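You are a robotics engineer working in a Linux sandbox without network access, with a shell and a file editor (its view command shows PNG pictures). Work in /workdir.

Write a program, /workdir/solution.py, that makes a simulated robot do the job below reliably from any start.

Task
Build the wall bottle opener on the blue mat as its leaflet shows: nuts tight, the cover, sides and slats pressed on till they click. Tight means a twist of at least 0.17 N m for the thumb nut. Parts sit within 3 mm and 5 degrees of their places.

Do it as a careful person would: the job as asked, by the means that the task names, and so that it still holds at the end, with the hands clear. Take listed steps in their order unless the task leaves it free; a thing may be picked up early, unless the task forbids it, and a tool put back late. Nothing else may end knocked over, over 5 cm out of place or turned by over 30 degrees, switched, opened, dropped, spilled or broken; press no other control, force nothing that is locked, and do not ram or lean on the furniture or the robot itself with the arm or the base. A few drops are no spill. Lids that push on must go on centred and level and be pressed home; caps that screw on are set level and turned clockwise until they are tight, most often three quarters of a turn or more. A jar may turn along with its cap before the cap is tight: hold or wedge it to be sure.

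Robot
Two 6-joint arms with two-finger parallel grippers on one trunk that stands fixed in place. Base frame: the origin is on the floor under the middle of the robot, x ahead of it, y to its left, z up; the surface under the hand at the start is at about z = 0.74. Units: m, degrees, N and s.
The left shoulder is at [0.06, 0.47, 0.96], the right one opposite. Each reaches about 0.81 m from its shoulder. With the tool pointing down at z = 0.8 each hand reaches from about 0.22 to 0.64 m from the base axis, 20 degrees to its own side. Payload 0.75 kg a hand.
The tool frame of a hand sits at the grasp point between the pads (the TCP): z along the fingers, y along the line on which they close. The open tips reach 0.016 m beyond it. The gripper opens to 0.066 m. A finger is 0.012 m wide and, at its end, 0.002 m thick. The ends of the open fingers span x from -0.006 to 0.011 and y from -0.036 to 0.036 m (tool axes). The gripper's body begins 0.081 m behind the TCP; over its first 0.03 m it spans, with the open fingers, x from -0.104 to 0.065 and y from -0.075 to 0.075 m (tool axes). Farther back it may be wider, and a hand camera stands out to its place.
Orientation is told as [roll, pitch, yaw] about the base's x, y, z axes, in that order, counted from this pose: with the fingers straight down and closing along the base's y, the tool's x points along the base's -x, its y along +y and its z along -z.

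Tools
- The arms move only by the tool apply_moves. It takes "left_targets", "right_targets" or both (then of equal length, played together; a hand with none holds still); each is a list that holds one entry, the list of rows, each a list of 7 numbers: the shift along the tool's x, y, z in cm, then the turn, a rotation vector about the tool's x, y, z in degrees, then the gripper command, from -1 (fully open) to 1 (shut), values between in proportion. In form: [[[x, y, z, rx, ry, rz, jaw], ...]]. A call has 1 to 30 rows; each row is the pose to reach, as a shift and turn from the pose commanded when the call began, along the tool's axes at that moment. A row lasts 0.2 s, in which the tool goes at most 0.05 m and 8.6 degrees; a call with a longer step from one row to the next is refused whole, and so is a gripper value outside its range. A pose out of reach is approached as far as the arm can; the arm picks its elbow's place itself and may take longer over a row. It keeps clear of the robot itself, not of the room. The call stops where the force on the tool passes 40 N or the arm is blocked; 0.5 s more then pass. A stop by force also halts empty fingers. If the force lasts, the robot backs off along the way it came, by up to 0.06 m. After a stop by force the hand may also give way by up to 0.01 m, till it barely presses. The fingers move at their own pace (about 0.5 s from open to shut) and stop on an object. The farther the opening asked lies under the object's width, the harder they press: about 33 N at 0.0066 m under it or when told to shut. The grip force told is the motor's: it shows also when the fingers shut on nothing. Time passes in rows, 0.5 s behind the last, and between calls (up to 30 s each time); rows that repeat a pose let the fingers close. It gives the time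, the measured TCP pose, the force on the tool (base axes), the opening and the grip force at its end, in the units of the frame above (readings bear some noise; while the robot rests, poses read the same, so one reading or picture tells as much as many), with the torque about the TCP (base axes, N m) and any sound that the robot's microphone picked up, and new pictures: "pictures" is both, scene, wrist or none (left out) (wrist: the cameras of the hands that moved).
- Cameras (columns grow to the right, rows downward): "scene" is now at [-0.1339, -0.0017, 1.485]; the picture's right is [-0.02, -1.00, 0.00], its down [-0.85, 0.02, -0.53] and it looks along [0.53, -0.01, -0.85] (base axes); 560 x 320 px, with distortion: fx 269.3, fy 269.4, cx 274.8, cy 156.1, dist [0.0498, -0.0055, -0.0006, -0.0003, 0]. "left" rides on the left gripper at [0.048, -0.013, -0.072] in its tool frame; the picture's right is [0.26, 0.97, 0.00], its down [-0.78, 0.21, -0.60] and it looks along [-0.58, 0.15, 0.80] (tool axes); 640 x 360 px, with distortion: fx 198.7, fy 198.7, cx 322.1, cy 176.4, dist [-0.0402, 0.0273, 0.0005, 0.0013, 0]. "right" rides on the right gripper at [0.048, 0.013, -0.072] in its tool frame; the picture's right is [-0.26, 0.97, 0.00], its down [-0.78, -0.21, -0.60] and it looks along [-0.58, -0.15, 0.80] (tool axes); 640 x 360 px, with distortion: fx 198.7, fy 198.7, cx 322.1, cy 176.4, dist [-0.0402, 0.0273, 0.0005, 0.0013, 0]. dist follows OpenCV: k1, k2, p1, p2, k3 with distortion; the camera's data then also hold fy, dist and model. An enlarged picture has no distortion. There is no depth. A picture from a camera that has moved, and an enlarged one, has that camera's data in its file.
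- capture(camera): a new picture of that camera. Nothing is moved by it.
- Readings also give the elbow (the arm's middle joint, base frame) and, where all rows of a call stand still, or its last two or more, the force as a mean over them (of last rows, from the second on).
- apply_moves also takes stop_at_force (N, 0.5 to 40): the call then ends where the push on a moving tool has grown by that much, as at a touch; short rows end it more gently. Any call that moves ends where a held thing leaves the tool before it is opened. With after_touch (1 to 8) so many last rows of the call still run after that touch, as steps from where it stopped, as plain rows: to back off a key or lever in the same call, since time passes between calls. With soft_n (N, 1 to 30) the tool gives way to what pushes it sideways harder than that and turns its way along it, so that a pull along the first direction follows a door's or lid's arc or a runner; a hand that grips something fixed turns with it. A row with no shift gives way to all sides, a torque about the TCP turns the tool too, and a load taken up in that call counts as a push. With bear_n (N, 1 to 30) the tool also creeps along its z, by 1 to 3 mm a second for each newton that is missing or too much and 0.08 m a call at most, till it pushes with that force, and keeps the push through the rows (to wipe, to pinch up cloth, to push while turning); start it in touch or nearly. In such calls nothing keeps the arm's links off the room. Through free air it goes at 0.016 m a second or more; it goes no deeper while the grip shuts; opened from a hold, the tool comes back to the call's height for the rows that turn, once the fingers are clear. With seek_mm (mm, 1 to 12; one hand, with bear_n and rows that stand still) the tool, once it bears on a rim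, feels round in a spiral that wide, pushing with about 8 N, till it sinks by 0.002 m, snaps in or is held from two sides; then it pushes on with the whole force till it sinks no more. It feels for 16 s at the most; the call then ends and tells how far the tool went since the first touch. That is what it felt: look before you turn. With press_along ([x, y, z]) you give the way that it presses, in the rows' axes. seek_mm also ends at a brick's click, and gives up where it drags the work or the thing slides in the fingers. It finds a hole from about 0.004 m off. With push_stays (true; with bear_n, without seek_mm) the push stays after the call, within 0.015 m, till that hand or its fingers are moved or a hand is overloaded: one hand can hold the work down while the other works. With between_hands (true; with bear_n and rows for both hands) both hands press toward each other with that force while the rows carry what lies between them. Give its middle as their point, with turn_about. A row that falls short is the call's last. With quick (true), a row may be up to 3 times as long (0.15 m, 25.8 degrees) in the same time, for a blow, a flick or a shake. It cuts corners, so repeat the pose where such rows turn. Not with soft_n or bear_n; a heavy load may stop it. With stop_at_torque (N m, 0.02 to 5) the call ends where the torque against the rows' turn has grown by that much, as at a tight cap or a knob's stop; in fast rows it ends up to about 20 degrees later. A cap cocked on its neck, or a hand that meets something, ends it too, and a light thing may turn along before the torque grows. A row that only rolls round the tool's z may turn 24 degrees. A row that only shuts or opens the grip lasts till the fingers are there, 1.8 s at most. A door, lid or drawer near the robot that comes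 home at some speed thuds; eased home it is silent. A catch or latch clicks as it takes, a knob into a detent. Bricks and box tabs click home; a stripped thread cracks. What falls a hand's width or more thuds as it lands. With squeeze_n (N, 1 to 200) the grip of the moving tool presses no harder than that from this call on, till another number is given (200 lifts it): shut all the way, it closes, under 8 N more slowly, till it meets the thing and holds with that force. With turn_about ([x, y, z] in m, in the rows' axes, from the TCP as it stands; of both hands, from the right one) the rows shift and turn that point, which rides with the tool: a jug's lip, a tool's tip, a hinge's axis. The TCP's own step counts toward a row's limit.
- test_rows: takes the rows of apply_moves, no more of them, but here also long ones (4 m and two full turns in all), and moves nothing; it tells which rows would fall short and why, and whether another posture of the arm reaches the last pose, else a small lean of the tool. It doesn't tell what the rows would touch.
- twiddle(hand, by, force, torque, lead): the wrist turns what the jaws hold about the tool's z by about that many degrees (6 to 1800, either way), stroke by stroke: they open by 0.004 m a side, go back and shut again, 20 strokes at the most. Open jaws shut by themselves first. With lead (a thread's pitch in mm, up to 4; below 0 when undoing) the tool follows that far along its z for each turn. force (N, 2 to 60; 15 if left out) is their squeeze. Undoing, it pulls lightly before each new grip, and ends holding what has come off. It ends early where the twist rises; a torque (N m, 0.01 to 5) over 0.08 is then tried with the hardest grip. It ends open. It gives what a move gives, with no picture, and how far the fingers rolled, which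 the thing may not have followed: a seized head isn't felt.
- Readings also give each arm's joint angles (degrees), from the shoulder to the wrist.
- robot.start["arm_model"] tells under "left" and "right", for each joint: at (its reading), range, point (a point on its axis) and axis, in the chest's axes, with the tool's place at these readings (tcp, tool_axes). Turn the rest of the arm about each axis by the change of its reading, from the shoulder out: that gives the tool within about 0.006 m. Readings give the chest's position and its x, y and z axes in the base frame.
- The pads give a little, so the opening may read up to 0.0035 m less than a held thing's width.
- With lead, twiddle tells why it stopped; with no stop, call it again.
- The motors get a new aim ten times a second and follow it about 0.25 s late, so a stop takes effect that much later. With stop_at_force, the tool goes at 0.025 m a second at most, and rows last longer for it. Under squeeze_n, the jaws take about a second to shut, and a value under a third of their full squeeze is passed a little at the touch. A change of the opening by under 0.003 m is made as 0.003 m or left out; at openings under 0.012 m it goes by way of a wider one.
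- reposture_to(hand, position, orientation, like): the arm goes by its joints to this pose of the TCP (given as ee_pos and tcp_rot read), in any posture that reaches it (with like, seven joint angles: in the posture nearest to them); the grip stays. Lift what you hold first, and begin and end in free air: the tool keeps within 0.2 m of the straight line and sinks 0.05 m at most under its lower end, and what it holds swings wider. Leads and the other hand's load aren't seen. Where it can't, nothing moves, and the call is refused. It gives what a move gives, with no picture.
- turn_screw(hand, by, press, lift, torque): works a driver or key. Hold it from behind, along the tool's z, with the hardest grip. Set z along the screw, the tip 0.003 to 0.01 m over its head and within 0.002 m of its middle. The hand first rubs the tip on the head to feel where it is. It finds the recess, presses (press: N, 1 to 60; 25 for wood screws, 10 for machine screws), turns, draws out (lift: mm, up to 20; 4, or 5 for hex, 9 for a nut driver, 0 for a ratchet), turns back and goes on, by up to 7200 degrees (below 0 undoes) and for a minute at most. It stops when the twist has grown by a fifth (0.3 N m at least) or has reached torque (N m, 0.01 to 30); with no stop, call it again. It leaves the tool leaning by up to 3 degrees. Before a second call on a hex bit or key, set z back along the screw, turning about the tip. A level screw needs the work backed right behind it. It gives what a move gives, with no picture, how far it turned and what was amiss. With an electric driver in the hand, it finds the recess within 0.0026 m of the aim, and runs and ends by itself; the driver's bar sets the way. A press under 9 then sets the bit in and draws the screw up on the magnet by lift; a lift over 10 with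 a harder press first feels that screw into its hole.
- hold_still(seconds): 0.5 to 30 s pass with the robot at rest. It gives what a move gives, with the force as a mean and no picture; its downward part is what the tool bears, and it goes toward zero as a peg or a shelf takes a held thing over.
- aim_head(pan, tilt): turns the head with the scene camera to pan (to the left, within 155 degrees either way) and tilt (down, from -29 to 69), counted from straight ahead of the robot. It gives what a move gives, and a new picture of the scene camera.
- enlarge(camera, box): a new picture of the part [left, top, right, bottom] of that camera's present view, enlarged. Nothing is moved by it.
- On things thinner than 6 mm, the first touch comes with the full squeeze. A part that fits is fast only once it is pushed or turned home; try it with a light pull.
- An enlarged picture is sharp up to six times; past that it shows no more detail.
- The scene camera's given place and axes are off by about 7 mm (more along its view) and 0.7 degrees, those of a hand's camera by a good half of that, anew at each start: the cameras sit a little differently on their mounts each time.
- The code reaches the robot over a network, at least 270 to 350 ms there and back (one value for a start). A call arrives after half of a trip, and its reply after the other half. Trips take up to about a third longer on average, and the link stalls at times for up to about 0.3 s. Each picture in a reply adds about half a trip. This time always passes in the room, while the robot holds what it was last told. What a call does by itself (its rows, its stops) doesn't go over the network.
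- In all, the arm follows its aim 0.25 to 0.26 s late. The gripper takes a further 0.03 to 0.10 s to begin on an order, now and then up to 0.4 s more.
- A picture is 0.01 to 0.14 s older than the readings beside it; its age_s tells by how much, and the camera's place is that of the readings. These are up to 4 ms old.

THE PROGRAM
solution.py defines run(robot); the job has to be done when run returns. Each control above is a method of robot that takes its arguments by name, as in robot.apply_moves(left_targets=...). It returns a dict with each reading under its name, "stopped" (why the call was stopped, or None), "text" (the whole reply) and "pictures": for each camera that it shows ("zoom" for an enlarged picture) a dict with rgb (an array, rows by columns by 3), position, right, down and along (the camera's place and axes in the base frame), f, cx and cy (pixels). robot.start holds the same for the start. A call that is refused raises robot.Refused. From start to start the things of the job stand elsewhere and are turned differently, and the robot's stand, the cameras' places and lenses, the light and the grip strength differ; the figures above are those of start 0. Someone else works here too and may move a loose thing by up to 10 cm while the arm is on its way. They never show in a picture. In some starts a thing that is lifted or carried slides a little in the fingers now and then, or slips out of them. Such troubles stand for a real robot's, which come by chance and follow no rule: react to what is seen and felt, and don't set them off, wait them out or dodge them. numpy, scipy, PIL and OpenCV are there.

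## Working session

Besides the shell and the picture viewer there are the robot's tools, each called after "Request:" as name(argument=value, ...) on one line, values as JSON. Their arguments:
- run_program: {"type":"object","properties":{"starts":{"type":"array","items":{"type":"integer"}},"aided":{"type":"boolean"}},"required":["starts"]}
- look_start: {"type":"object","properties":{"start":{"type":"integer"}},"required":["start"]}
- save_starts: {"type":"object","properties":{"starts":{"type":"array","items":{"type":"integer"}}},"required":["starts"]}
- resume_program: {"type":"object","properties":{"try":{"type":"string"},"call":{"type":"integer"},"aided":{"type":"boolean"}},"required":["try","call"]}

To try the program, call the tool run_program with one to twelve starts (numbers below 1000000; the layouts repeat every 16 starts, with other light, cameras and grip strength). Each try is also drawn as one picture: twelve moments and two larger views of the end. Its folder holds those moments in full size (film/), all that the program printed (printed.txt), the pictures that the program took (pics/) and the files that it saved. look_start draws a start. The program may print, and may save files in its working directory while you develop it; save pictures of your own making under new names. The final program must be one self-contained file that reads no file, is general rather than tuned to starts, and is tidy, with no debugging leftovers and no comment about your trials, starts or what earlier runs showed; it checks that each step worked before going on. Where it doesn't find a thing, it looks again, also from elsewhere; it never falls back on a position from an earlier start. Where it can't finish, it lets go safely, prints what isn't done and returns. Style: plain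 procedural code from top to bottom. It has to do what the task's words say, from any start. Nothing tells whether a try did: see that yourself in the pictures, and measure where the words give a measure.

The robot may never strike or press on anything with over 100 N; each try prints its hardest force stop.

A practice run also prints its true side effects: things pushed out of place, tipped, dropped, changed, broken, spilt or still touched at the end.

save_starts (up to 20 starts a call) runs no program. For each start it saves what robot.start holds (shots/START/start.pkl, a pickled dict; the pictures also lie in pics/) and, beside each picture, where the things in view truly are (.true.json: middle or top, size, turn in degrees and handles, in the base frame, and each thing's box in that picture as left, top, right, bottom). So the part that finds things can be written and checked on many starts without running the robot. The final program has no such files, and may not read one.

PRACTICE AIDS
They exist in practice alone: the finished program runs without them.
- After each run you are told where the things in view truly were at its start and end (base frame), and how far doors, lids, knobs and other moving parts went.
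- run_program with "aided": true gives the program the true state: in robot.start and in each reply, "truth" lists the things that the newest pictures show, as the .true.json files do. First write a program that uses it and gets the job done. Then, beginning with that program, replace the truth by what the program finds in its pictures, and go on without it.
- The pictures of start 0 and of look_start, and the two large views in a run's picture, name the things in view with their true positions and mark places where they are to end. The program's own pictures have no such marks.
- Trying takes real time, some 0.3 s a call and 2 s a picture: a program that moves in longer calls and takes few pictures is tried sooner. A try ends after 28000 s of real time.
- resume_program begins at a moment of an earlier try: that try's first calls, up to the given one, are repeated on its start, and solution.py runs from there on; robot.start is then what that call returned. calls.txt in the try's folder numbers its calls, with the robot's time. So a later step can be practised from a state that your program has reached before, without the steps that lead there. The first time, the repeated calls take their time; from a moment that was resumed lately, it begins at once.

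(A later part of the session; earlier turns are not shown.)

```bash
cd /workdir; cat src/c_find.py src/d_arms.py
```

```text
# ---------------------------------------------------------------- finding things

# Lit and shaded tone of each part against the table's: log brightness, red over green, green over blue.
TONES = {
    'plinth': ((0.9, -0.17, 0.0), (0.5, -0.1, 0.1)), 'opener': ((-0.1, -0.23, -0.18), (-0.7, -0.2, -0.15)),
    'bottom': ((0.55, 0.03, 0.13), (-0.1, 0.18, 0.36)), 'side': ((0.58, -0.04, 0.25), (0.0, 0.1, 0.5)),
    'slat': ((0.2, 0.5, 0.12), (-0.3, 0.6, 0.25)), 'nut': ((1.1, -0.16, 0.14), (-0.6, 0.19, 0.69)),
    'slug': ((1.2, -0.34, -0.24), (-0.4, -0.08, 0.05)), 'cover': ((0.62, -0.15, 0.06), (0.05, -0.07, 0.19))}
# The turn about its own z after which a part looks and fits the same.
SYMMETRY = {'board': 360, 'plinth': 180, 'opener': 360, 'bottom': 180, 'side': 180, 'slat': 180,
            'nut': 15, 'slug': 15, 'cover': 15}
ROUND = ('nut', 'slug', 'cover')
SLOTTED = ('side', 'bottom')
# How a part may lie after a fall: turned about its own x by so many degrees.
TIPPED = {'nut': (90, 180), 'slug': (90,), 'cover': (90, 180), 'bottom': (90,), 'side': (90,)}
# Where the board's middle is looked for, from the robot; and the parts, from the mat's middle.
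BOARD_AREA = np.array([[0.38, -0.25], [0.75, 0.33]])
AREA = np.array([[-0.30, -0.28], [0.18, 0.32]])


def grid(low, high, step):
    x, y = np.meshgrid(np.arange(low[0], high[0], step), np.arange(low[1], high[1], step), indexing='ij')
    return np.stack([x, y, 0 * x], -1)


def find_mat(picture, board):
    """The pose of the rectangle of the mat's size that best covers the blue near the board; or None."""
    step = 0.002
    points = grid(board['pose'][:2, 3] - (0.25, 0.35), board['pose'][:2, 3] + (0.25, 0.35), step) + UP * TABLE
    pixels, depth = project(picture, points)
    covered = hidden(points.reshape(-1, 3), picture['pose'][:3, 3], board).reshape(depth.shape)
    shown = in_frame(picture, pixels, depth) & ~covered
    colour = np.log(colours_at(picture, pixels) + 8)
    colour -= np.median(colour[shown], axis=0)
    blue = np.minimum((colour[..., 2] - colour[..., 0]) / 0.8, (colour[..., 2] - colour[..., 1]) / 0.43)
    blue = np.clip((blue - 0.35) / 0.25, -0.6, 1) * shown
    best = (0.04, None)
    for yaw in np.arange(-25, 25.1, 1) * DEG:
        offset = grid((-0.2, -0.2), (0.201, 0.201), step) @ about(2, yaw)
        kernel = (np.abs(offset[..., :2]) < (0.075, 0.18)).all(-1)
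        merit = cv2.filter2D(blue, -1, kernel / kernel.sum(), borderType=cv2.BORDER_CONSTANT)
        merit[np.linalg.norm(points - board['pose'][:3, 3], axis=-1) > 0.16] = 0
        if merit.max() > best[0]:
            best = (merit.max(), flat(*points.reshape(-1, 3)[merit.argmax()], yaw))
    return best[1]


def joined(tiles):
    """One picture out of several enlarged ones of the same view."""
    def inner(picture):
        return np.array([[picture['focal'][0], 0, picture['centre'][0]],
                         [0, picture['focal'][1], picture['centre'][1]], [0, 0, 1]])
    whole = dict(tiles[0])
    sizes = [np.array(tile['image'].shape[1::-1]) for tile in tiles]
    maps = [inner(whole) @ whole['pose'][:3, :3].T @ tile['pose'][:3, :3] @ np.linalg.inv(inner(tile)) for tile in tiles]
    corners = np.vstack([cv2.perspectiveTransform(np.array([[(0.0, 0.0), span]]), warp)[0] for span, warp in zip(sizes, maps)])
    low = np.ceil(corners.min(0))
    span = tuple((corners.max(0) - low - 1).astype(int))
    total, weight = 0, 1e-9
    for tile, warp in zip(tiles, maps):
        warp = np.array([[1, 0, -low[0]], [0, 1, -low[1]], [0, 0, 1]]) @ warp
        fade = np.outer(*[np.bartlett(n) + 0.01 for n in tile['image'].shape[:2]]).astype(np.float32)
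        fade = cv2.warpPerspective(fade, warp, span)[..., None]
        total = total + fade * cv2.warpPerspective(tile['image'], warp, span, borderMode=cv2.BORDER_REPLICATE)
        weight = weight + fade
    whole.update(image=(total / weight).astype(np.float32), centre=whole['centre'] - low)
    return whole


def tone_match(job, picture, kind, pixels):
    """From 0 to 1: how well the colour at each pixel suits this kind of part."""
    if 'table tone' not in picture:
        places, depth = project(picture, carry(job['bench']['pose'], grid((-0.28, -0.26), (0.14, 0.24), 0.01)))
        places = places[in_frame(picture, places, depth)]
        picture['table tone'] = np.median(colours_at(picture, places[None])[0], axis=0) if len(places) else 90.0
    rows = np.resize(pixels, (len(pixels) // 1000 + 1, 1000, 2))
    level = np.log((colours_at(picture, rows).reshape(-1, 3)[:len(pixels)] + 8) / (picture['table tone'] + 8))
    leeway = (0.3, 0.08, 0.1)
    tone = np.column_stack([level.mean(1), -np.diff(level)]) / leeway
    lit, shaded = np.array(TONES[kind]) / leeway
    share = np.clip((tone - lit) @ (shaded - lit) / size(shaded - lit) ** 2, 0, 1)
    return np.exp(-0.5 * ((tone - lit - np.outer(share, shaded - lit)) ** 2).sum(1))


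def colour_match(job, picture, body, screens):
    corners = body['shape']['corners']
    mix = np.random.default_rng(0).dirichlet(np.full(len(corners), 2.5 / len(corners)), 60)
    points = carry(body['pose'], mix @ corners)
    pixels, depth = project(picture, points)
    shown = in_frame(picture, pixels, depth)
    for screen in screens:
        shown &= ~hidden(points, picture['pose'][:3, 3], screen)
    return tone_match(job, picture, body['kind'], pixels[shown]).mean() if shown.sum() > 3 else 0.0


def resting_height(job, kind, points, tipped=0):
    """The height of what a part rests on when its middle is over these points."""
    reach = 0.45 * SHAPES[kind]['radius']
    if kind == 'board':
        return np.full(points.shape[:-1], TABLE + 0.002)
    height = np.full(points.shape[:-1], TABLE)
    for body, count in ((job['bench'], None), (job['board'], 1)):
        local = carry(invert(body['pose']), points)[..., :2]
        for _, low, high in body['shape']['solids'][:count]:
            over = ((local > low[:2] - reach) & (local < high[:2] + reach)).all(-1)
            height = np.where(over, np.maximum(height, body['pose'][2, 3] + high[2]), height)
    if kind in SLOTTED and not tipped:
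        in_rack = np.abs(height - TABLE - RACK_TOP) < 0.001
        height = np.where(in_rack, height - SLOT_DEPTH, height)
    return height


def lying(kind, tipped):
    """The pose of a part that rests with its middle over the origin."""
    turn = about(0, tipped * DEG)
    middle = turn @ SHAPES[kind]['middle']
    return pose(turn, (-middle[0], -middle[1], -(SHAPES[kind]['corners'] @ turn.T)[:, 2].min()))


def unexplained(picture, maps, known):
    """The edge maps with what the known bodies account for toned down."""
    covered = np.zeros(maps.shape[1:], np.uint8)
    for body in known:
        corners, depths = project(picture, carry(body['pose'], body['shape']['corners']))
        if body['kind'] in TONES and depths.min() > 0.01:
            cv2.fillConvexPoly(covered, cv2.convexHull(np.int32(corners / 2)), 1)
        elif body['kind'] in ('board', 'bench'):
            for pixel in edge_samples(picture, [body], spacing=3)['pixel']:
                cv2.circle(covered, np.int32(pixel / 2 + 0.5), 2, 1, -1)
    return np.where(covered > 0, np.float32(0.25), np.minimum(maps, 0.7))


def likely_poses(job, picture, kind, tipped, screens):
    """The places and turns at which the picture's edges look most like the part."""
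    shape, rest = SHAPES[kind], lying(kind, tipped)
    step = max(0.0025, shape['radius'] / 26)
    if kind == 'board':
        places = grid(*BOARD_AREA, step).reshape(-1, 3)
    else:
        places = carry(job['bench']['pose'], grid(*AREA, step).reshape(-1, 3))
    places[:, 2] = resting_height(job, kind, places, tipped)
    middles = places + carry(rest, shape['middle'])
    pixels, depth = project(picture, middles)
    tone = np.ones(len(places))
    if kind != 'board':
        upper = project(picture, places + 1.9 * carry(rest, shape['middle']))[0]
        tone = np.maximum(tone_match(job, picture, kind, pixels), tone_match(job, picture, kind, upper))
    keep = in_frame(picture, pixels, depth) & (tone > 0.15) & (distance(middles, screens, 0.01) > 0.002)
    if not keep.any():
        return []
    places, pixels = places[keep], pixels[keep]
    maps = unexplained(picture, edge_maps(picture, 6 if kind == 'board' else 3), screens)
    yaws = [0] if kind in ROUND and tipped != 90 else np.arange(0, 360 if tipped else SYMMETRY[kind], 4 if step > 0.003 else 6)
    merit = np.zeros((len(places), len(yaws)))
    cells = np.unique(places[:, :2] // (0.1 * np.median(depth[keep])), axis=0, return_inverse=True)[1].ravel()
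    for cell in range(cells.max() + 1):
        inside = np.nonzero(cells == cell)[0]
        anchor = inside[len(inside) // 2]
        for column, yaw in enumerate(yaws):
            frame = flat(*places[anchor], yaw * DEG) @ rest
            points, along, _ = outline(shape, carry(invert(frame), picture['pose'][:3, 3]))
            some = np.nonzero(points[:, 2] > (SLOT_DEPTH if kind in SLOTTED and not tipped else -1))[0]
            some = some[::len(some) // 70 + 1]
            template = project(picture, carry(frame, points[some]))[0]
            tangent = project(picture, carry(frame, points[some] + 1e-4 * along[some]))[0] - template
            merit[inside, column] = edge_support(maps, pixels[inside, None] + template - pixels[anchor], tangent[:, ::-1] * (1, -1))
    merit *= 1 + tone[keep, None]
    found = []
    while len(found) < 50 and merit.max() > 0:
        row, column = np.unravel_index(merit.argmax(), merit.shape)
        found += [flat(*places[row], (yaws[column] + flip) * DEG) @ rest for flip in range(0, SYMMETRY[kind], 180)]
        merit[np.linalg.norm(places[:, :2] - places[row, :2], axis=1) < 2.5 * step] = 0
    return found


def middle_of(body):
    return carry(body['pose'], body['shape']['middle'])


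def in_line(picture, body, others):
    """Whether the body only covers a known one of its kind."""
    eye = picture['pose'][:3, 3]
    ray = (middle_of(body) - eye) / size(middle_of(body) - eye)
    return any(other['kind'] == body['kind'] and size(np.cross(middle_of(other) - eye, ray)) < 0.008 for other in others)


def bar_contrast(picture, opener):
    """Above zero if the opener's shiny bar is at the end where its pose has it."""
    spots = (grid((19, -8), (25.1, 8.1), 1) + (0, 0, 12)) * MM
    bar, hood = [colours_at(picture, project(picture, carry(opener['pose'], spots * (end, 1, 1)))[0]) for end in (1, -1)]
    return np.ptp(bar.mean((1, 2))) - np.ptp(hood.mean((1, 2)))


def merit_of(job, picture, body, screens):
    """From 0 to 1: how well a fitted body agrees with the picture and with what else is known."""
    others = [screen for screen in screens if screen['kind'] != 'bench']
    inner = carry(body['pose'], 0.7 * body['shape']['corners'] + 0.3 * body['shape']['middle'])
    if distance(inner, others, 0.01).min() < 0 or in_line(picture, body, others):
        return 0
    if sum(kind == body['kind'] and size(middle - middle_of(body)) < 0.008 for kind, middle in job['sought in vain']) > 1:
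        return 0
    if body['kind'] == 'opener' and bar_contrast(picture, body) < 0:
        return 0
    colour = 1 if body['kind'] == 'board' else colour_match(job, picture, body, screens)
    return body['match'] * min(1, 0.4 + colour) * body['seen'] / (body['seen'] + 3)


def search(job, picture, kind, screens, tipped=0):
    """The body of this kind that fits the picture best, apart from those that are known; or None."""
    maps = np.minimum(edge_maps(picture, 6 if kind == 'board' else 3), 0.7)
    bodies = []
    for frame in likely_poses(job, picture, kind, tipped, screens):
        body = {'kind': kind, 'shape': SHAPES[kind], 'pose': frame}
        samples = edge_samples(picture, [body], screens)
        if len(samples['pixel']) > 8:
            body.update(seen=len(samples['pixel']), match=edge_support(maps, samples['pixel'], samples['normal']))
            bodies.append(body)
    bodies = sorted(bodies, key=lambda body: -merit_of(job, picture, body, screens))[:6]
    for body in bodies:
        rough_fit(picture, [body], screens, mover([body], spread(0.005 if kind == 'board' else 0.0015, 0, 0, 2 * DEG)))
        fine_fit([picture], [body], screens, [mover([body], spread(0.004, 0.006 if kind == 'board' else 0.001, 0, 3 * DEG))])
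        body['merit'] = merit_of(job, picture, body, screens)
    return max((body for body in bodies if body['merit'] > 0.47), key=lambda body: body['merit'], default=None)


def find_bench(job, picture):
    """Finds the board, the mat and the tray, and corrects the picture's pose by their known sizes."""
    board = search(job, picture, 'board', [])
    if board is None:
        return False
    board['pose'][2, 3] = TABLE + 0.002
    movers = [mover([picture], spread(0.007, 0.01, 0.7 * DEG, 0.7 * DEG)), mover([board], spread(0.02, 0, 0, 3 * DEG))]
    rough_fit(picture, [board], [], movers[1])
    fine_fit([picture], [board], [], movers)
    mat = find_mat(picture, board)
    if mat is None:
        return False
    bench = {'kind': 'bench', 'shape': SHAPES['bench'], 'pose': mat}
    fine_fit([picture], [bench, board], [], movers + [mover([bench], spread(0.004, 0, 0, DEG))])
    job.update(board=board, bench=bench, surroundings={'kind': 'surroundings', 'shape': SURROUNDINGS, 'pose': bench['pose']})
    return bench['match'] > 0.35 and board['match'] > 0.55


# ---------------------------------------------------------------- the arms

DOWN = np.diag([-1.0, 1.0, -1.0])
FLANGE = about(1, np.pi / 2)
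SHOULDERS = {'left': np.array([0.06, 0.47, 0.96]), 'right': np.array([0.06, -0.47, 0.96])}
UPPER_ARM, FOREARM, HAND = np.array([0.05955, 0, 0.3]), 0.3, 0.19974
FULL_OPENING = 0.066
TIP = np.array([0, 0, 0.013])
JOINT_RANGE = np.array([(-170, -40, 24, -168, 10, -170), (170, 68, 160, 168, 120, 170)]) * DEG
# How far each joint's command leads its reading when it turns backward and forward.
PLAY = np.array([(-0.3, -2.0, -1.1, -0.15, -0.25, -0.3), (0.33, -0.55, -0.15, 0.25, 0.15, 0.3)]) * DEG
STIFFNESS = np.array([100, 230, 265, 67, 70, 20])
# An arm's errors: joint offsets, sag, the shoulder's place, and a lasting and a passing twist of the tool.
ERROR_SIZES = np.r_[np.array([1.5, 1.5, 1.5, 2.5, 2, 1.5, 0.4, 0.4, 0.6]) * DEG, 0.01, 0.01, 0.004,
                    [0.005] * 3, [0.6 * DEG] * 3, [0.0012] * 3, [0.25 * DEG] * 3]


def arm_at(hand, joints):
    """The tool's pose and the elbow's place at these joint angles."""
    waist, shoulder, elbow, roll, pitch, twist = np.moveaxis(joints, -1, 0)
    fore = about(2, waist) @ about(1, shoulder + elbow - np.pi / 2)
    last = fore @ about(0, roll) @ about(1, pitch) @ about(0, twist)
    middle = SHOULDERS[hand] + about(2, waist) @ about(1, shoulder) @ UPPER_ARM
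    return pose(last @ FLANGE, middle + FOREARM * fore[..., 0] + HAND * last[..., 0]), middle


def joints_at(hand, tool):
    x, y, z = np.moveaxis(tool[..., :3, 3] - HAND * tool[..., :3, 2] - SHOULDERS[hand], -1, 0)
    upper, span = size(UPPER_ARM), np.sqrt(x * x + y * y + z * z)
    waist, slope = np.arctan2(y, x), np.arctan2(np.hypot(x, y), z)
    rise, drop = [np.arccos(np.clip((a * a + span ** 2 - b * b) / (2 * a * span), -1, 1)) for a, b in ((upper, FOREARM), (FOREARM, upper))]
    shoulder = slope - rise - np.arctan2(UPPER_ARM[0], UPPER_ARM[2])
    wrist = about(1, np.pi / 2 - slope - drop) @ about(2, -waist) @ tool[..., :3, :3] @ FLANGE.T
    return np.stack([waist, shoulder, slope + drop - shoulder, np.arctan2(wrist[..., 1, 0], -wrist[..., 2, 0]),
                     np.arccos(np.clip(wrist[..., 0, 0], -1, 1)), np.arctan2(wrist[..., 0, 1], wrist[..., 0, 2])], -1)


def joint_errors(joints, error):
    _, shoulder, elbow, roll, pitch, _ = np.moveaxis(joints, -1, 0)
    fore = shoulder + elbow
    levers = np.stack([np.sin(shoulder) + np.sin(fore) - 1.5, np.sin(fore) - 0.9, np.sin(fore + pitch * np.cos(roll)) / 2], -1)
    return error[:6] + (2 * levers * error[6:9]) @ np.eye(6)[[1, 2, 4]]


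def tool_error(error):
    return twisted(np.eye(4), error[12:18] + error[18:])


def true_tool(arm, joints, error):
    """Where the tool that carries the camera truly is at these readings."""
    return pose(place=error[9:12]) @ arm_at(arm['hand'], joints + joint_errors(joints, error))[0] @ tool_error(error)


def grip_pose(arm):
    return true_tool(arm, arm['joints'], arm['error']) @ arm['fingers']


def joints_for(arm, grip):
    """The readings at which the fingers truly have this pose."""
    error = arm['error']
    true = joints_at(arm['hand'], pose(place=-error[9:12]) @ grip @ invert(tool_error(error) @ arm['fingers']))
    joints = true
    for _ in range(3):
        joints = true - joint_errors(joints, error)
    return joints


def joint_margin(joints):
    return np.minimum(joints - JOINT_RANGE[0], JOINT_RANGE[1] - joints).min(-1)


def read_pose(reply, hand):
    turn = Rotation.from_euler('xyz', reply[hand + '_tcp_rot'], degrees=True).as_matrix()
    return pose(turn @ DOWN, reply[hand + '_ee_pos'])


def make_arm(robot, hand):
    tool = read_pose(robot.start, hand)
    return {'robot': robot, 'hand': hand, 'aim': tool, 'joints': joints_at(hand, tool), 'seen at': joints_at(hand, tool),
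            'opening': FULL_OPENING, 'gap': FULL_OPENING, 'play': PLAY.copy(), 'error': np.zeros(24), 'doubt': np.diag(ERROR_SIZES ** 2),
            'mount': invert(tool) @ picture_of(robot.start['pictures'][hand])['pose'], 'fingers': np.eye(4), 'held': None,
            'clicked': False}


def note(arm, reply):
    hand = arm['hand']
    arm.update(joints=joints_at(hand, read_pose(reply, hand)), gap=reply[hand + '_finger_gap'])
    arm['clicked'] |= 'snap' in str(reply.get('heard'))
    if reply['stopped'] or any('out of reach' in key for key in reply):
        arm['aim'] = arm_at(hand, arm['joints'] + PLAY.mean(0))[0]
        arm.update(play=PLAY.copy(), target=arm['joints'])
    return reply


def send(arm, aims, **options):
    """Runs the rows that lead through these commanded poses."""
    jaw = float(np.clip(1 - 2 * arm['opening'] / FULL_OPENING, -1, 1))
    steps = invert(arm['aim']) @ np.array(aims)
    turns = Rotation.from_matrix(steps[:, :3, :3]).as_rotvec(degrees=True)
    rows = np.column_stack([steps[:, :3, 3] * 100, turns, np.full(len(steps), jaw)]).tolist()
    reply = arm['robot'].apply_moves(**{arm['hand'] + '_targets': [rows]}, **options)
    arm['aim'] = aims[-1]
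    return note(arm, reply)


def between(start, end, step, turn=6 * DEG):
    """Poses along the straight way from start to end, without the start."""
    twist = difference(start, end)
    count = int(max(size(twist[:3]) / step, size(twist[3:]) / turn)) + 1
    return [twisted(start, twist * (k + 1) / count) for k in range(count)]


def follow(arm, path, free=True, **options):
    """Moves through a list of joint readings, with each joint's command leading by its play.

    In free air the play is measured anew on the way. Returns the last reply.
    """
    before = arm['joints'] if free else arm['target']
    travel = np.diff([before, *path], axis=0)
    share = np.clip(0.5 + travel * len(path) / (0.2 * DEG), 0, 1)
    aims, last = [], arm['aim']
    for goal in arm_at(arm['hand'], np.array(path) + arm['play'][0] + share * np.diff(arm['play'], axis=0))[0]:
        aims += between(last, goal, 0.045, (20 if options.get('quick') else 8.4) * DEG)
        last = goal
    arm['target'] = path[-1]
    count = 10 if options.get('quick') else 21
    for first in range(0, len(aims), count):
        reply = send(arm, aims[first:first + count], **options)
        if reply['stopped']:
            return reply
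    if free:
        lead = joints_at(arm['hand'], arm['aim']) - arm['joints']
        turned = np.abs(arm['joints'] - before) > 0.2 * DEG
        arm['play'] += 0.25 * turned * (lead - arm['play'][0] - share[-1] * (arm['play'][1] - arm['play'][0]))
    return reply


def move(arm, goal, step=0.005):
    """Takes the fingers straight to this pose."""
    return follow(arm, joints_for(arm, np.array(between(grip_pose(arm), goal, step))))


def bear(arm, goal, force, rows=4):
    """Leads the fingers to this pose while they push down on what they touch, with this force."""
    joints = joints_for(arm, goal)
    heights = placed(arm_at(arm['hand'], joints + 1e-5 * np.eye(7, 6))[0], TIP[None])[:, 0, 2]
    target = joints - force * (heights[:6] - heights[6]) / 1e-5 / STIFFNESS
    return follow(arm, np.linspace(arm['target'], target, rows + 1)[1:], free=False)


def set_opening(arm, opening, **options):
    arm['opening'] = opening
    return send(arm, [arm['aim']] * 2, **options)


def reposture(arm, joints):
    """Goes to these readings by the robot's own way, after which its commanded pose is known."""
    aim = arm_at(arm['hand'], joints + PLAY.mean(0))[0]
    angles = Rotation.from_matrix(aim[:3, :3] @ DOWN).as_euler('xyz', degrees=True)
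    reply = arm['robot'].reposture_to(hand=arm['hand'], position=aim[:3, 3].tolist(), orientation=angles.tolist())
    arm.update(aim=aim, play=PLAY.copy())
    return note(arm, reply)


def age_errors(arm):
    """Forgets the passing part of the arm's error as far as it has moved since its last picture."""
    kept = 0.97 * np.exp(-size((arm['joints'] - arm['seen at']) * (1, 1, 1, 0.4, 0.4, 0.3)) / (25 * DEG))
    scale = np.r_[np.ones(18), np.full(6, kept)]
    arm['error'] = arm['error'] * scale
    arm['doubt'] = arm['doubt'] * np.outer(scale, scale) + np.diag((1 - scale ** 2) * ERROR_SIZES ** 2)
    arm['seen at'] = arm['joints']


def error_slopes(arm):
    """The twist of the true tool for a unit of each error."""
    tool = true_tool(arm, arm['joints'], arm['error'])
    return np.column_stack([difference(tool, true_tool(arm, arm['joints'], arm['error'] + 1e-5 * unit)) for unit in np.eye(24)]) / 1e-5


def learn_errors(arm, slopes, group):
    """Takes over what a fit has shown about the tool's pose."""
    gain = arm['doubt'] @ slopes.T @ np.linalg.inv(group['twists']).T
    arm['error'] = arm['error'] + gain @ group['moved']
    arm['doubt'] = arm['doubt'] - gain @ (np.eye(6) - group['doubt']) @ gain.T
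```

```bash
cd /workdir; cat src/e_plan.py src/f_look.py
```

```text
# ---------------------------------------------------------------- planning grasps and ways

# Boxes round the right gripper's body in the tool's frame; the left one is its mirror image.
GRIPPER_BOXES = [(-28, 28, -75, 75, -112, -83), (-104, -28, -25, 25, -130, -83), (-28, 28, -32, 32, -200, -112),
                 (36, 60, 1, 25, -92, -68), (28, 64, -8, 32, -104, -84)]
ARM_RADIUS = 0.04
LEANS = np.arange(-35, 66, 5) * DEG
TURNS = range(0, 360, 10)
# Grasps of each part: places of the fingertips' middle (mm), turns of the closing line (degrees)
# and the width between the fingers (mm).
GRASPS = {
    'plinth': ([(x, 0, z) for x in range(-54, 55, 9) for z in (4, 7)], (0, 180), 52),
    'opener': ([(x, 0, z) for x in range(-48, 49, 8) for z in (2, 4.5)], (0, 180), 42),
    'nut': ([(0, 0, 12)], TURNS, 23.6),
    'slug': ([(0, 0, 12)], TURNS, 20),
    'cover': ([(0, 0, 11)], TURNS, 36),
    'bottom': ([(x, 0, 30) for x in range(-24, 25, 8)], (0, 180), 8),
    'side': ([(x, 0, 34) for x in range(-36, 37, 9)], (0, 180), 12),
    'slat': ([(0, y, z) for y in range(-30, 31, 10) for z in (3, 7)], (90, 270), 34),
}
# How far over its place a part is let go where the fingers can't follow it all the way.
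DROP = {'plinth': 0.005, 'opener': 0.007, 'slug': 0.004}
HOVER = 0.035
STROKE_OPENING = 0.034
# The cost above which a move isn't tried, and the cost of one more move.
COST_LIMIT, DETOUR = 14.0, 2.5


def things(job, *but):
    """Everything that stands on the table and whose place is known."""
    bodies = [job['bench'], job['surroundings'], job['board'], *[part for part in job['parts'] if part['state'] != 'held']]
    return [body for body in bodies if not any(body is other for other in but)]


def assembly(job):
    return [job['board'], *[part for part in job['parts'] if part['state'] == 'set']]


def surface_points(low, high, gap):
    axes = [np.linspace(a, b, int((b - a) / gap) + 2) for a, b in zip(low, high)]
    points = np.stack(np.meshgrid(*axes), -1).reshape(-1, 3)
    return points[((points == low) | (points == high)).any(1)]


def gripper_points(hand, opening):
    """Points on the fingers and on the gripper's body, in the tool's frame."""
    tip, root = np.array(FINGER_HULLS[0]).reshape(2, 4, 3)
    rings = [tip + share * (root - tip) for share in np.linspace(0, 1, 9) ** 1.5]
    finger = np.vstack([*rings, *[(ring[:2] + ring[2:]) / 2 for ring in rings], FINGER_HULLS[1]]) * MM + (0, opening / 2, 0)
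    body = np.vstack([surface_points(box[0::2], box[1::2], 25) for box in GRIPPER_BOXES]) * MM
    return np.vstack([finger, finger * (1, -1, 1)]), body * (1, -1 if hand == 'left' else 1, 1)


def placed(frames, points):
    return points @ np.swapaxes(frames[..., :3, :3], -1, -2) + frames[..., None, :3, 3]


def clearance(arm, grips, opening, obstacles, load=None):
    """The room left round the fingers, and round the rest of the arm, at each of these poses."""
    fingers, body = gripper_points(arm['hand'], opening)
    if load is not None:
        fingers = np.vstack([fingers, load])
    elbow = arm_at(arm['hand'], joints_for(arm, grips))[1]
    wrist = grips[:, :3, 3] - HAND * grips[:, :3, 2]
    forearm = wrist[:, None] + np.linspace(0, 1, 10)[:, None] * (elbow - wrist)[:, None]
    rest = np.minimum(distance(placed(grips, body), obstacles, 0.03).min(1), distance(forearm, obstacles).min(1) - ARM_RADIUS)
    return distance(placed(grips, fingers), obstacles, 0.03).min(1), rest


def hand_pose(point, turn, lean):
    """The tool's pose with its fingertips round a point. A lean above zero lowers the camera."""
    axes = about(2, turn) @ DOWN @ about(1, -lean)
    return pose(axes, point - axes @ TIP)


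def reach_costs(arm, grips):
    margin = np.minimum(*[joint_margin(joints_for(arm, raised(grips, height))) for height in (0, HOVER)])
    body = grips[..., :3, 3] - 0.087 * grips[..., :3, 2]
    off_trunk = (body[..., 0] > 0.262) | (body[..., 2] > 0.9)
    return np.where((margin > 0) & off_trunk, 5 * np.exp(-np.abs(margin) / (5 * DEG)), np.inf)


def room_costs(arm, grips, opening, obstacles):
    fingers, rest = clearance(arm, np.vstack([grips, raised(grips, HOVER)]), opening, obstacles)
    room = np.minimum(fingers, rest / 2 - 0.001).reshape(2, -1).min(0)
    return np.where(room > 0, 5 * np.exp(-np.abs(room) / 0.002), np.inf)


def lean_cost(lean):
    return ((lean / DEG - 20) / 25) ** 2


def cheapest(arm, awkward, stages, limit):
    """The best row of poses, with one pose out of each stage's row: its cost and those poses.

    A stage is an array of rows of poses, the fingers' opening and the obstacles. Room is checked only
    for the leaders.
    """
    costs = [reach_costs(arm, stage[0]) for stage in stages]
    checked = [cost == np.inf for cost in costs]
    while True:
        total = awkward + sum(cost.min(1) for cost in costs)
        leaders = np.argsort(total)[:6]
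        if total[leaders[0]] >= limit:
            return np.inf, None
        picks = [(leaders[0], cost[leaders[0]].argmin()) for cost in costs]
        if all(done[pick] for done, pick in zip(checked, picks)):
            return total[leaders[0]], [stage[0][pick] for stage, pick in zip(stages, picks)]
        for (poses, opening, obstacles), cost, done in zip(stages, costs, checked):
            todo = np.zeros(cost.shape, bool)
            todo[leaders[:, None], np.argsort(cost[leaders], kind='stable')[:, :3]] = True
            todo &= ~done
            if todo.any():
                cost[todo] += room_costs(arm, poses[todo], opening, obstacles)
                done |= todo


def open_for(width):
    return min(FULL_OPENING, width + 0.014)


def plan_transfer(job, part, goal, obstacles, drop=0.0, limit=COST_LIMIT):
    """The cheapest way for one hand to take a part to a goal among these obstacles; or None."""
    kind, best = part['kind'], None
    points, turns, width = GRASPS[kind]
    ends = np.array([goal @ flat(0, 0, 0, turn * DEG) for turn in range(0, 360, 360 if kind in ROUND else SYMMETRY[kind])])
    rows = list(itertools.product(points, [turns] if kind in ROUND else [[turn] for turn in turns], LEANS))
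    grasps = np.array([hand_pose(np.array(point) * MM, np.array(row) * DEG, lean) for point, row, lean in rows])
    awkward = np.array([lean_cost(lean) + (np.hypot(*point[:2]) / 28) ** 2 + 0.5 * (point[2] - points[0][2]) for point, _, lean in rows])
    awkward += job['chance'].uniform(0, min(job['failures'], 3), len(awkward))
    stages = [(part['pose'] @ grasps, open_for(width * MM), things(job, part)),
              (raised(ends @ grasps, drop), width * MM + 0.008, obstacles)]
    for arm in job['arms']:
        cost, poses = cheapest(arm, awkward, stages, limit)
        if poses is not None:
            grasp, limit = invert(part['pose']) @ poses[0], cost
            best = {'cost': cost, 'arm': arm, 'part': part, 'grasp': grasp, 'width': width * MM,
                    'goal': raised(poses[1], -drop) @ invert(grasp)}
    return best


def plan_slide(job, goal, limit=COST_LIMIT):
    """The cheapest way to slide the board to this pose by its ring, or by the cover on it; or None."""
    board, best = job['board'], None
    loose = [carry(part['pose'], part['shape']['corners']) for part in job['parts'] if part['state'] == 'loose']
    way = [dict(board, pose=frame) for frame in between(board['pose'], goal, 0.01)]
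    if loose and distance(np.vstack(loose), way).min() < 0.006:
        return None
    covered = any(body['kind'] == 'cover' for body in assembly(job))
    width, height = (0.036, 0.036) if covered else (0.0266, 0.0285)
    rows = list(itertools.product(TURNS, LEANS))
    grasps = np.array([[hand_pose(np.array([0.016, 0, height]), turn * DEG, lean)] for turn, lean in rows])
    stages = [(board['pose'] @ grasps, open_for(width), things(job)), (goal @ grasps, open_for(width), things(job, *assembly(job)))]
    for arm in job['arms']:
        cost, poses = cheapest(arm, np.array([lean_cost(lean) for _, lean in rows]), stages, limit)
        if poses is not None:
            limit = cost
            best = {'cost': cost, 'arm': arm, 'part': board, 'grasp': invert(board['pose']) @ poses[0], 'width': width, 'goal': goal}
    return best


def on_mat(job, x, y):
    """The board's pose when it lies straight on the mat, with its middle shifted from the mat's."""
    across = invert(job['bench']['pose']) @ job['board']['pose']
    return job['bench']['pose'] @ flat(x, y, 0.002, np.sign(across[1, 0]) * np.pi / 2)


def rests(job, part):
    """Free places where the part can be put down."""
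    if part['kind'] in ROUND:
        spots = [('board', flat(u, 0, 0.02)) for u in (0.06, 0.085, 0.11)]
        spots += [('bench', flat(x, -0.232, 0)) for x in np.arange(-0.24, 0.05, 0.04)]
        spots += [('bench', flat(x, y, 0.004)) for x in (-0.22, -0.13) for y in (-0.1, 0.08, 0.145)]
    elif part['kind'] in SLOTTED:
        spots = [('bench', flat(x, 0, RACK_TOP - SLOT_DEPTH, np.pi / 2)) for x in (-0.222, -0.172, -0.122)]
    else:
        yaws = np.array({'slat': [0], 'plinth': [90], 'opener': [90, -90]}[part['kind']]) * DEG
        spots = [('bench', flat(x, 0.145, 0.012, yaw)) for x in (-0.22, -0.175, -0.13) for yaw in yaws]
        spots += [('bench', flat(-0.175, y, 0.012, yaw + np.pi / 2)) for y in (-0.175, -0.14, -0.105) for yaw in yaws]
    others = [body for body in things(job, part) if body['kind'] in GRASPS]
    points = surface_points(part['shape']['corners'].min(0), part['shape']['corners'].max(0), 0.01)
    frames = [job[body]['pose'] @ spot for body, spot in spots]
    return [frame for frame in frames if distance(carry(frame, points), others).min() > 0.012]


def plan_step(job, kind, place):
    """The next move that brings a part of this kind to its place on the board; or None.

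    Where no hand can do that well in one go, the move slides the board nearer, or takes the part to
    a rest from where a hand can.
    """
    board, drop = job['board'], DROP.get(kind, 0)
    parts = [part for part in job['parts'] if part['kind'] == kind and part['state'] == 'loose']
    best, limit = None, COST_LIMIT
    for part in parts:
        plan = plan_transfer(job, part, board['pose'] @ place, things(job, part), drop, limit)
        if plan is not None:
            best, limit = dict(plan, move='fit'), plan['cost']
    for part in parts:
        for rest in rests(job, part) if limit > DETOUR else []:
            later = dict(part, pose=rest)
            then = plan_transfer(dict(job, parts=[other for other in job['parts'] if other is not part]), later, board['pose'] @ place, things(job, part), drop, limit - DETOUR)
            plan = then and plan_transfer(job, part, rest, things(job, part), 0, 2 * (limit - DETOUR - then['cost']))
            if plan is not None:
                best, limit = dict(plan, move='rest'), DETOUR + then['cost'] + plan['cost'] / 2
    for part, x, y in itertools.product(parts, (-0.014, -0.03), (0, -0.03, 0.03, -0.06, 0.06)):
        goal = on_mat(job, x, y)
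        extra = DETOUR + np.hypot(x + 0.014, y) / 0.06
        if limit > extra and (np.abs((invert(job['bench']['pose']) @ goal @ place)[:2, 3]) < (0.075, 0.18)).all():
            moved = [dict(body, pose=goal @ invert(board['pose']) @ body['pose']) for body in assembly(job)]
            then = plan_transfer(job, part, goal @ place, things(job, part, *assembly(job)) + moved, drop, limit - extra)
            plan = then and plan_slide(job, goal, 4 * (limit - extra - then['cost']))
            if plan is not None:
                best, limit = dict(plan, move='slide'), extra + then['cost'] + plan['cost'] / 4
    return best


def plan_rest(job, arm):
    """The free place at which the hand can best put down what it holds; or None."""
    part = arm['held']
    turns = np.arange(0, 360, SYMMETRY[part['kind']]) * DEG
    grips = np.array([rest @ flat(0, 0, 0, turns) @ invert(part['grip']) for rest in [part['came from'], *rests(job, part)]])
    poses = cheapest(arm, np.zeros(len(grips)), [(grips, part['width'] + 0.008, things(job))], 3 * COST_LIMIT)[1]
    return poses and poses[0] @ part['grip']


def plan_touch(job, point):
    """The arm and the pose with which shut fingertips come best to this point; or None."""
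    leans = LEANS[np.abs(LEANS) < 36 * DEG]
    grips = np.array([hand_pose(point, np.array(TURNS) * DEG, lean) for lean in leans])
    plans = [(*cheapest(arm, (leans / (15 * DEG)) ** 2, [(grips, 0, things(job))], COST_LIMIT), arm) for arm in job['arms']]
    _, poses, arm = min(plans, key=lambda plan: plan[0])
    return poses and (arm, poses[0])


def nut_centre(job, nut):
    return carry(job['board']['pose'] @ nut['place'], UP * 0.016)


def plan_stroke(job, nut):
    """The arm, the turns and the lean of a long and easy clockwise stroke round a nut on its stud; or None."""
    turns, best, limit = -np.array(TURNS) * DEG, None, COST_LIMIT
    for arm, lean in itertools.product(job['arms'], LEANS[LEANS > 0]):
        grips = hand_pose(nut_centre(job, nut), turns, lean)
        costs = reach_costs(arm, grips) + lean_cost(lean)
        some = costs < limit
        if some.any():
            costs[some] += room_costs(arm, grips[some], STROKE_OPENING, things(job, nut))
        joints = joints_for(arm, grips)
        costs[np.abs(joints - np.roll(joints, 1, axis=0)).max(1) > 40 * DEG] = np.inf
        for first, span in itertools.product(range(len(grips)), (3, 6, 9, 12, 15)):
            cost = costs[(first + np.arange(span + 1)) % len(grips)].max() + 30 / span
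            if cost < limit:
                best, limit = (arm, turns[first] - np.arange(0, 10 * span + 1, 7.5) * DEG, lean), cost
    return best


def plan_way(arm, goal, obstacles):
    """Joint readings that lead to the goal's clear of everything, with the arm raised as far as needed; or None."""
    start = arm['joints']
    load = None if arm['held'] is None else carry(arm['held']['grip'], arm['held']['shape']['corners'])
    best = (-0.006, None)
    for lift, fold in itertools.product((0, 4, 8, 13, 20, 28), (0, 12, 30)):
        up = np.array([0, -lift - fold, fold, 0, 0, 0]) * DEG
        corners, path = [start, start + up, goal + up, goal], [start]
        for first, last in zip(corners, corners[1:]):
            twist = difference(*arm_at(arm['hand'], np.array([first, last]))[0])
            count = int(np.ceil(max(size(twist[:3]) / 0.025, np.abs(last - first).max() / (5 * DEG))))
            path += list(np.linspace(first, last, count + 1)[1:])
        path = np.array(path)
        if joint_margin(path).min() < min(0, joint_margin(path[[0, -1]]).min()) - 1e-6:
            continue
        grips = true_tool(arm, path, arm['error']) @ arm['fingers']
        room = np.minimum(*clearance(arm, grips, arm['opening'], obstacles, load))
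        needed = [0.8 * room[end] + 0.15 * np.linalg.norm(grips[:, :3, 3] - grips[end, :3, 3], axis=1) for end in (0, -1)]
        spare = (room - np.minimum(0.022, np.minimum(*needed))).min()
        if spare > best[0] and len(path) > 1 and room[1:].min() > 0:
            best = (spare, path[1:])
        if best[0] >= 0:
            break
    return best[1]


# ---------------------------------------------------------------- looking

GOOD_MATCH = 0.5


def enlarged(robot, camera, box):
    return picture_of(robot.enlarge(camera=camera, box=[int(round(side)) for side in box])['pictures']['zoom'])


def overview(job, area):
    """A sharp picture of the scene camera that shows these points."""
    robot = job['robot']
    wide = picture_of(robot.capture(camera='scene')['pictures']['scene'])
    limit = np.array(wide['image'].shape[1::-1])
    pixels = np.clip(project(wide, area)[0], 0, limit)
    tile = limit // 4
    low, high = np.minimum(pixels.min(0), limit - tile), np.maximum(pixels.max(0) - tile, 0)
    counts = np.ceil(np.maximum(high - low, 0) / (tile - 4)).astype(int) + 1
    starts = itertools.product(*[np.linspace(a, b, count).round() for a, b, count in zip(low, high, counts)])
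    picture = joined([enlarged(robot, 'scene', (*start, *(start + tile))) for start in starts])
    picture['pose'] = job['scene fix'] @ picture['pose']
    return picture


def hand_pictures(arm, points=None):
    """A picture of the hand's camera, and an enlarged one round the points, at their likely true poses."""
    robot, hand = arm['robot'], arm['hand']
    pictures = [picture_of(robot.capture(camera=hand)['pictures'][hand])]
    age_errors(arm)

    def correct(picture):
        arm['joints'] = joints_at(hand, picture['pose'] @ invert(arm['mount']))
        picture['pose'] = true_tool(arm, arm['joints'], arm['error']) @ arm['mount']
    correct(pictures[0])
    if points is not None:
        limit = np.array(pictures[0]['image'].shape[1::-1])
        pixels = project(pictures[0], points)[0]
        span = limit * np.clip(((np.ptp(pixels, axis=0) + 24) / limit).max(), 0.25, 0.55)
        start = np.clip((pixels.min(0) + pixels.max(0) - span) / 2, 0, limit - span)
        pictures.append(enlarged(robot, hand, (*start, *(start + span))))
        correct(pictures[1])
    return pictures


def fingers_of(arm):
    return {'kind': 'fingers', 'shape': finger_shape(arm['gap'] + 0.002 * (arm['held'] is not None)), 'pose': grip_pose(arm)}


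def measure_fingers(arm):
    """Finds where the fingers truly are before the hand's camera."""
    twists = spread(0.005, 0.005, 0.004, 0.004)
    for opening in (0.034, 0.014):
        set_opening(arm, opening)
        pictures = hand_pictures(arm, carry(grip_pose(arm), np.array([(-0.01, -0.03, 0.02), (0.015, 0.03, -0.025)])))
        for picture in pictures:
            picture['pose'] = arm['mount']
        fingers = dict(fingers_of(arm), pose=arm['fingers'])
        group = mover([fingers], twists, arm['mount'][:3, 3])
        rough_fit(pictures[0], [fingers], [], group)
        fine_fit(pictures[:1], [fingers], [], [group])
        fine_fit(pictures, [fingers], [], [group])
        arm['fingers'], twists = fingers['pose'], twists @ np.linalg.cholesky(group['doubt']) * 2


def grip_doubt(arm, scale):
    """How a part can sit askew between the fingers: mostly along their faces."""
    axes = grip_pose(arm)[:3, :3]
    sizes = np.array([scale, 0.3 * MM, scale, 0.7 * DEG, scale / MM * 1.5 * DEG, 0.7 * DEG])
    return np.kron(np.eye(2), axes) * sizes


def sits_well(body):
    return body['seen'] < 25 or body['match'] > (0.33 if body['kind'] == 'board' else GOOD_MATCH)


def fit_grip(picture, arm, fingers, screens):
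    """Finds the held part anew, however far it has turned between the fingers."""
    tip, trials = carry(fingers['pose'], TIP), []
    for angle in np.arange(-24, 25, 8) * DEG:
        trial = dict(arm['held'], pose=twisted(arm['held']['pose'], np.r_[0, 0, 0, fingers['pose'][:3, 1] * angle], tip))
        group = mover([trial], grip_doubt(arm, 0.004), tip)
        rough_fit(picture, [trial], screens, group)
        fine_fit([picture], [trial], screens, [group])
        trials.append((trial['match'] - 0.2 * abs(angle), trial['pose']))
    arm['held']['pose'] = max(trials, key=lambda trial: trial[0])[1]


def fit_view(job, arm, pictures, fingers, still, target, leeway):
    """Fits the camera, the board, the loose things and the held part to the pictures of a hand's camera."""
    wide, held, screens = pictures[0], arm['held'], [fingers, job['surroundings']]
    carried, built = [] if held is None else [held], assembly(job)
    loose = [body for body in still if body.get('state') == 'loose']
    slopes = error_slopes(arm)
    camera = mover([*pictures, fingers, *carried], np.linalg.cholesky(slopes @ arm['doubt'] @ slopes.T),
                   true_tool(arm, arm['joints'], arm['error'])[:3, 3])
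    stir = 0.003 * leeway if job['board']['stirred'] else 0.0008 * leeway ** 1.5
    groups = [camera, mover(built, spread(stir, 0.0002, 0.05 * DEG, 6 * stir))]
    if stir < 0.001:
        rough_fit(wide, still, screens + carried, camera)
    else:
        rough_fit(wide, [job['bench'], *loose], screens + carried + built, camera)
        rough_fit(wide, built, screens + carried + loose, groups[1])
    for body in loose:
        if body is target:
            groups.append(mover([body], leeway * spread(0.003, 0.0005, body['askew'], 1.5 * DEG), middle_of(body)))
            rough_fit(wide, [body], screens + [other for other in still if other is not body], groups[-1])
        else:
            groups.append(mover([body], spread(0.0015, 0.0004, 0, 0.7 * DEG)))
    if target is not None and target.get('state') == 'set':
        groups.append(mover([target], spread(0.0004, target['lift'] / 2 + 0.001, DEG, 0.3 * DEG), middle_of(target)))
        if target['lift']:
            rough_fit(wide, [target], screens + [other for other in still if other is not target], groups[-1])
    for body in carried:
        if leeway > 1:
            fit_grip(wide, arm, fingers, screens)
        groups.append(mover([body], grip_doubt(arm, 0.002), carry(fingers['pose'], TIP)))
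        rough_fit(wide, [body], screens, groups[-1])
    fine_fit(pictures[:1], still + carried, screens, groups)
    return fine_fit(pictures, still + carried, screens, groups, FINER)[0], slopes, camera


def look(job, arm, target=None, close=True):
    """Takes pictures with the hand's camera and brings all that is known up to them.

    What doesn't fit stays as it was. Returns the wide picture if the board, the held part and the
    target all fit; else None.
    """
    held = arm['held']
    if held is not None:
        held['pose'] = grip_pose(arm) @ held['grip']
    wanted = [body for body in (held, target) if body is not None]
    points = carry(wanted[0]['pose'], wanted[0]['shape']['corners']) if wanted and close else None
    if close and held is not None:
        points = np.vstack([points, points - UP * 0.02])
    pictures = hand_pictures(arm, points)
    wide, fingers = pictures[0], fingers_of(arm)
    if held is not None:
        held['pose'] = fingers['pose'] @ held['grip']
    still = [body for body in things(job, job['surroundings'])
             if body['shape']['radius'] > 0.1 or in_frame(wide, *project(wide, middle_of(body)), -40)]
    members = [*pictures, fingers, *things(job), *wanted]
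    for body in members:
        body.update(seen=0, match=0)
    before, fits = [dict(body) for body in members], []
    for leeway in (1, 3):
        match, slopes, camera = fit_view(job, arm, pictures, fingers, still, target, leeway)
        good = match > GOOD_MATCH and sits_well(job['board']) and all(body['seen'] >= 25 and sits_well(body) for body in wanted)
        fits.append((good, match - 0.01 * leeway, slopes, camera, [dict(body) for body in members]))
        for body, old in zip(members, before):
            body['pose'] = old['pose']
        if good and match > 0.72:
            break
    good, match, slopes, camera, fitted = max(fits, key=lambda fit: fit[:2])
    for body, new in zip(members, fitted):
        body.update(seen=new['seen'], match=new['match'])
    job['debug'] = (pictures, [body for body in things(job, job['surroundings'])], fitted, members, match, camera, len(fits), good)
    if match < GOOD_MATCH or not sits_well(job['board']):
        return None
    learn_errors(arm, slopes, camera)
    for body, new in zip(members, fitted):
        if 'image' in body or body.get('state') == 'set' or sits_well(body):
            body['pose'] = new['pose']
    job['board']['stirred'] &= job['board']['seen'] < 25
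    if held is not None and sits_well(held):
        held['grip'] = invert(fingers['pose']) @ held['pose']
    return wide if good else None
```

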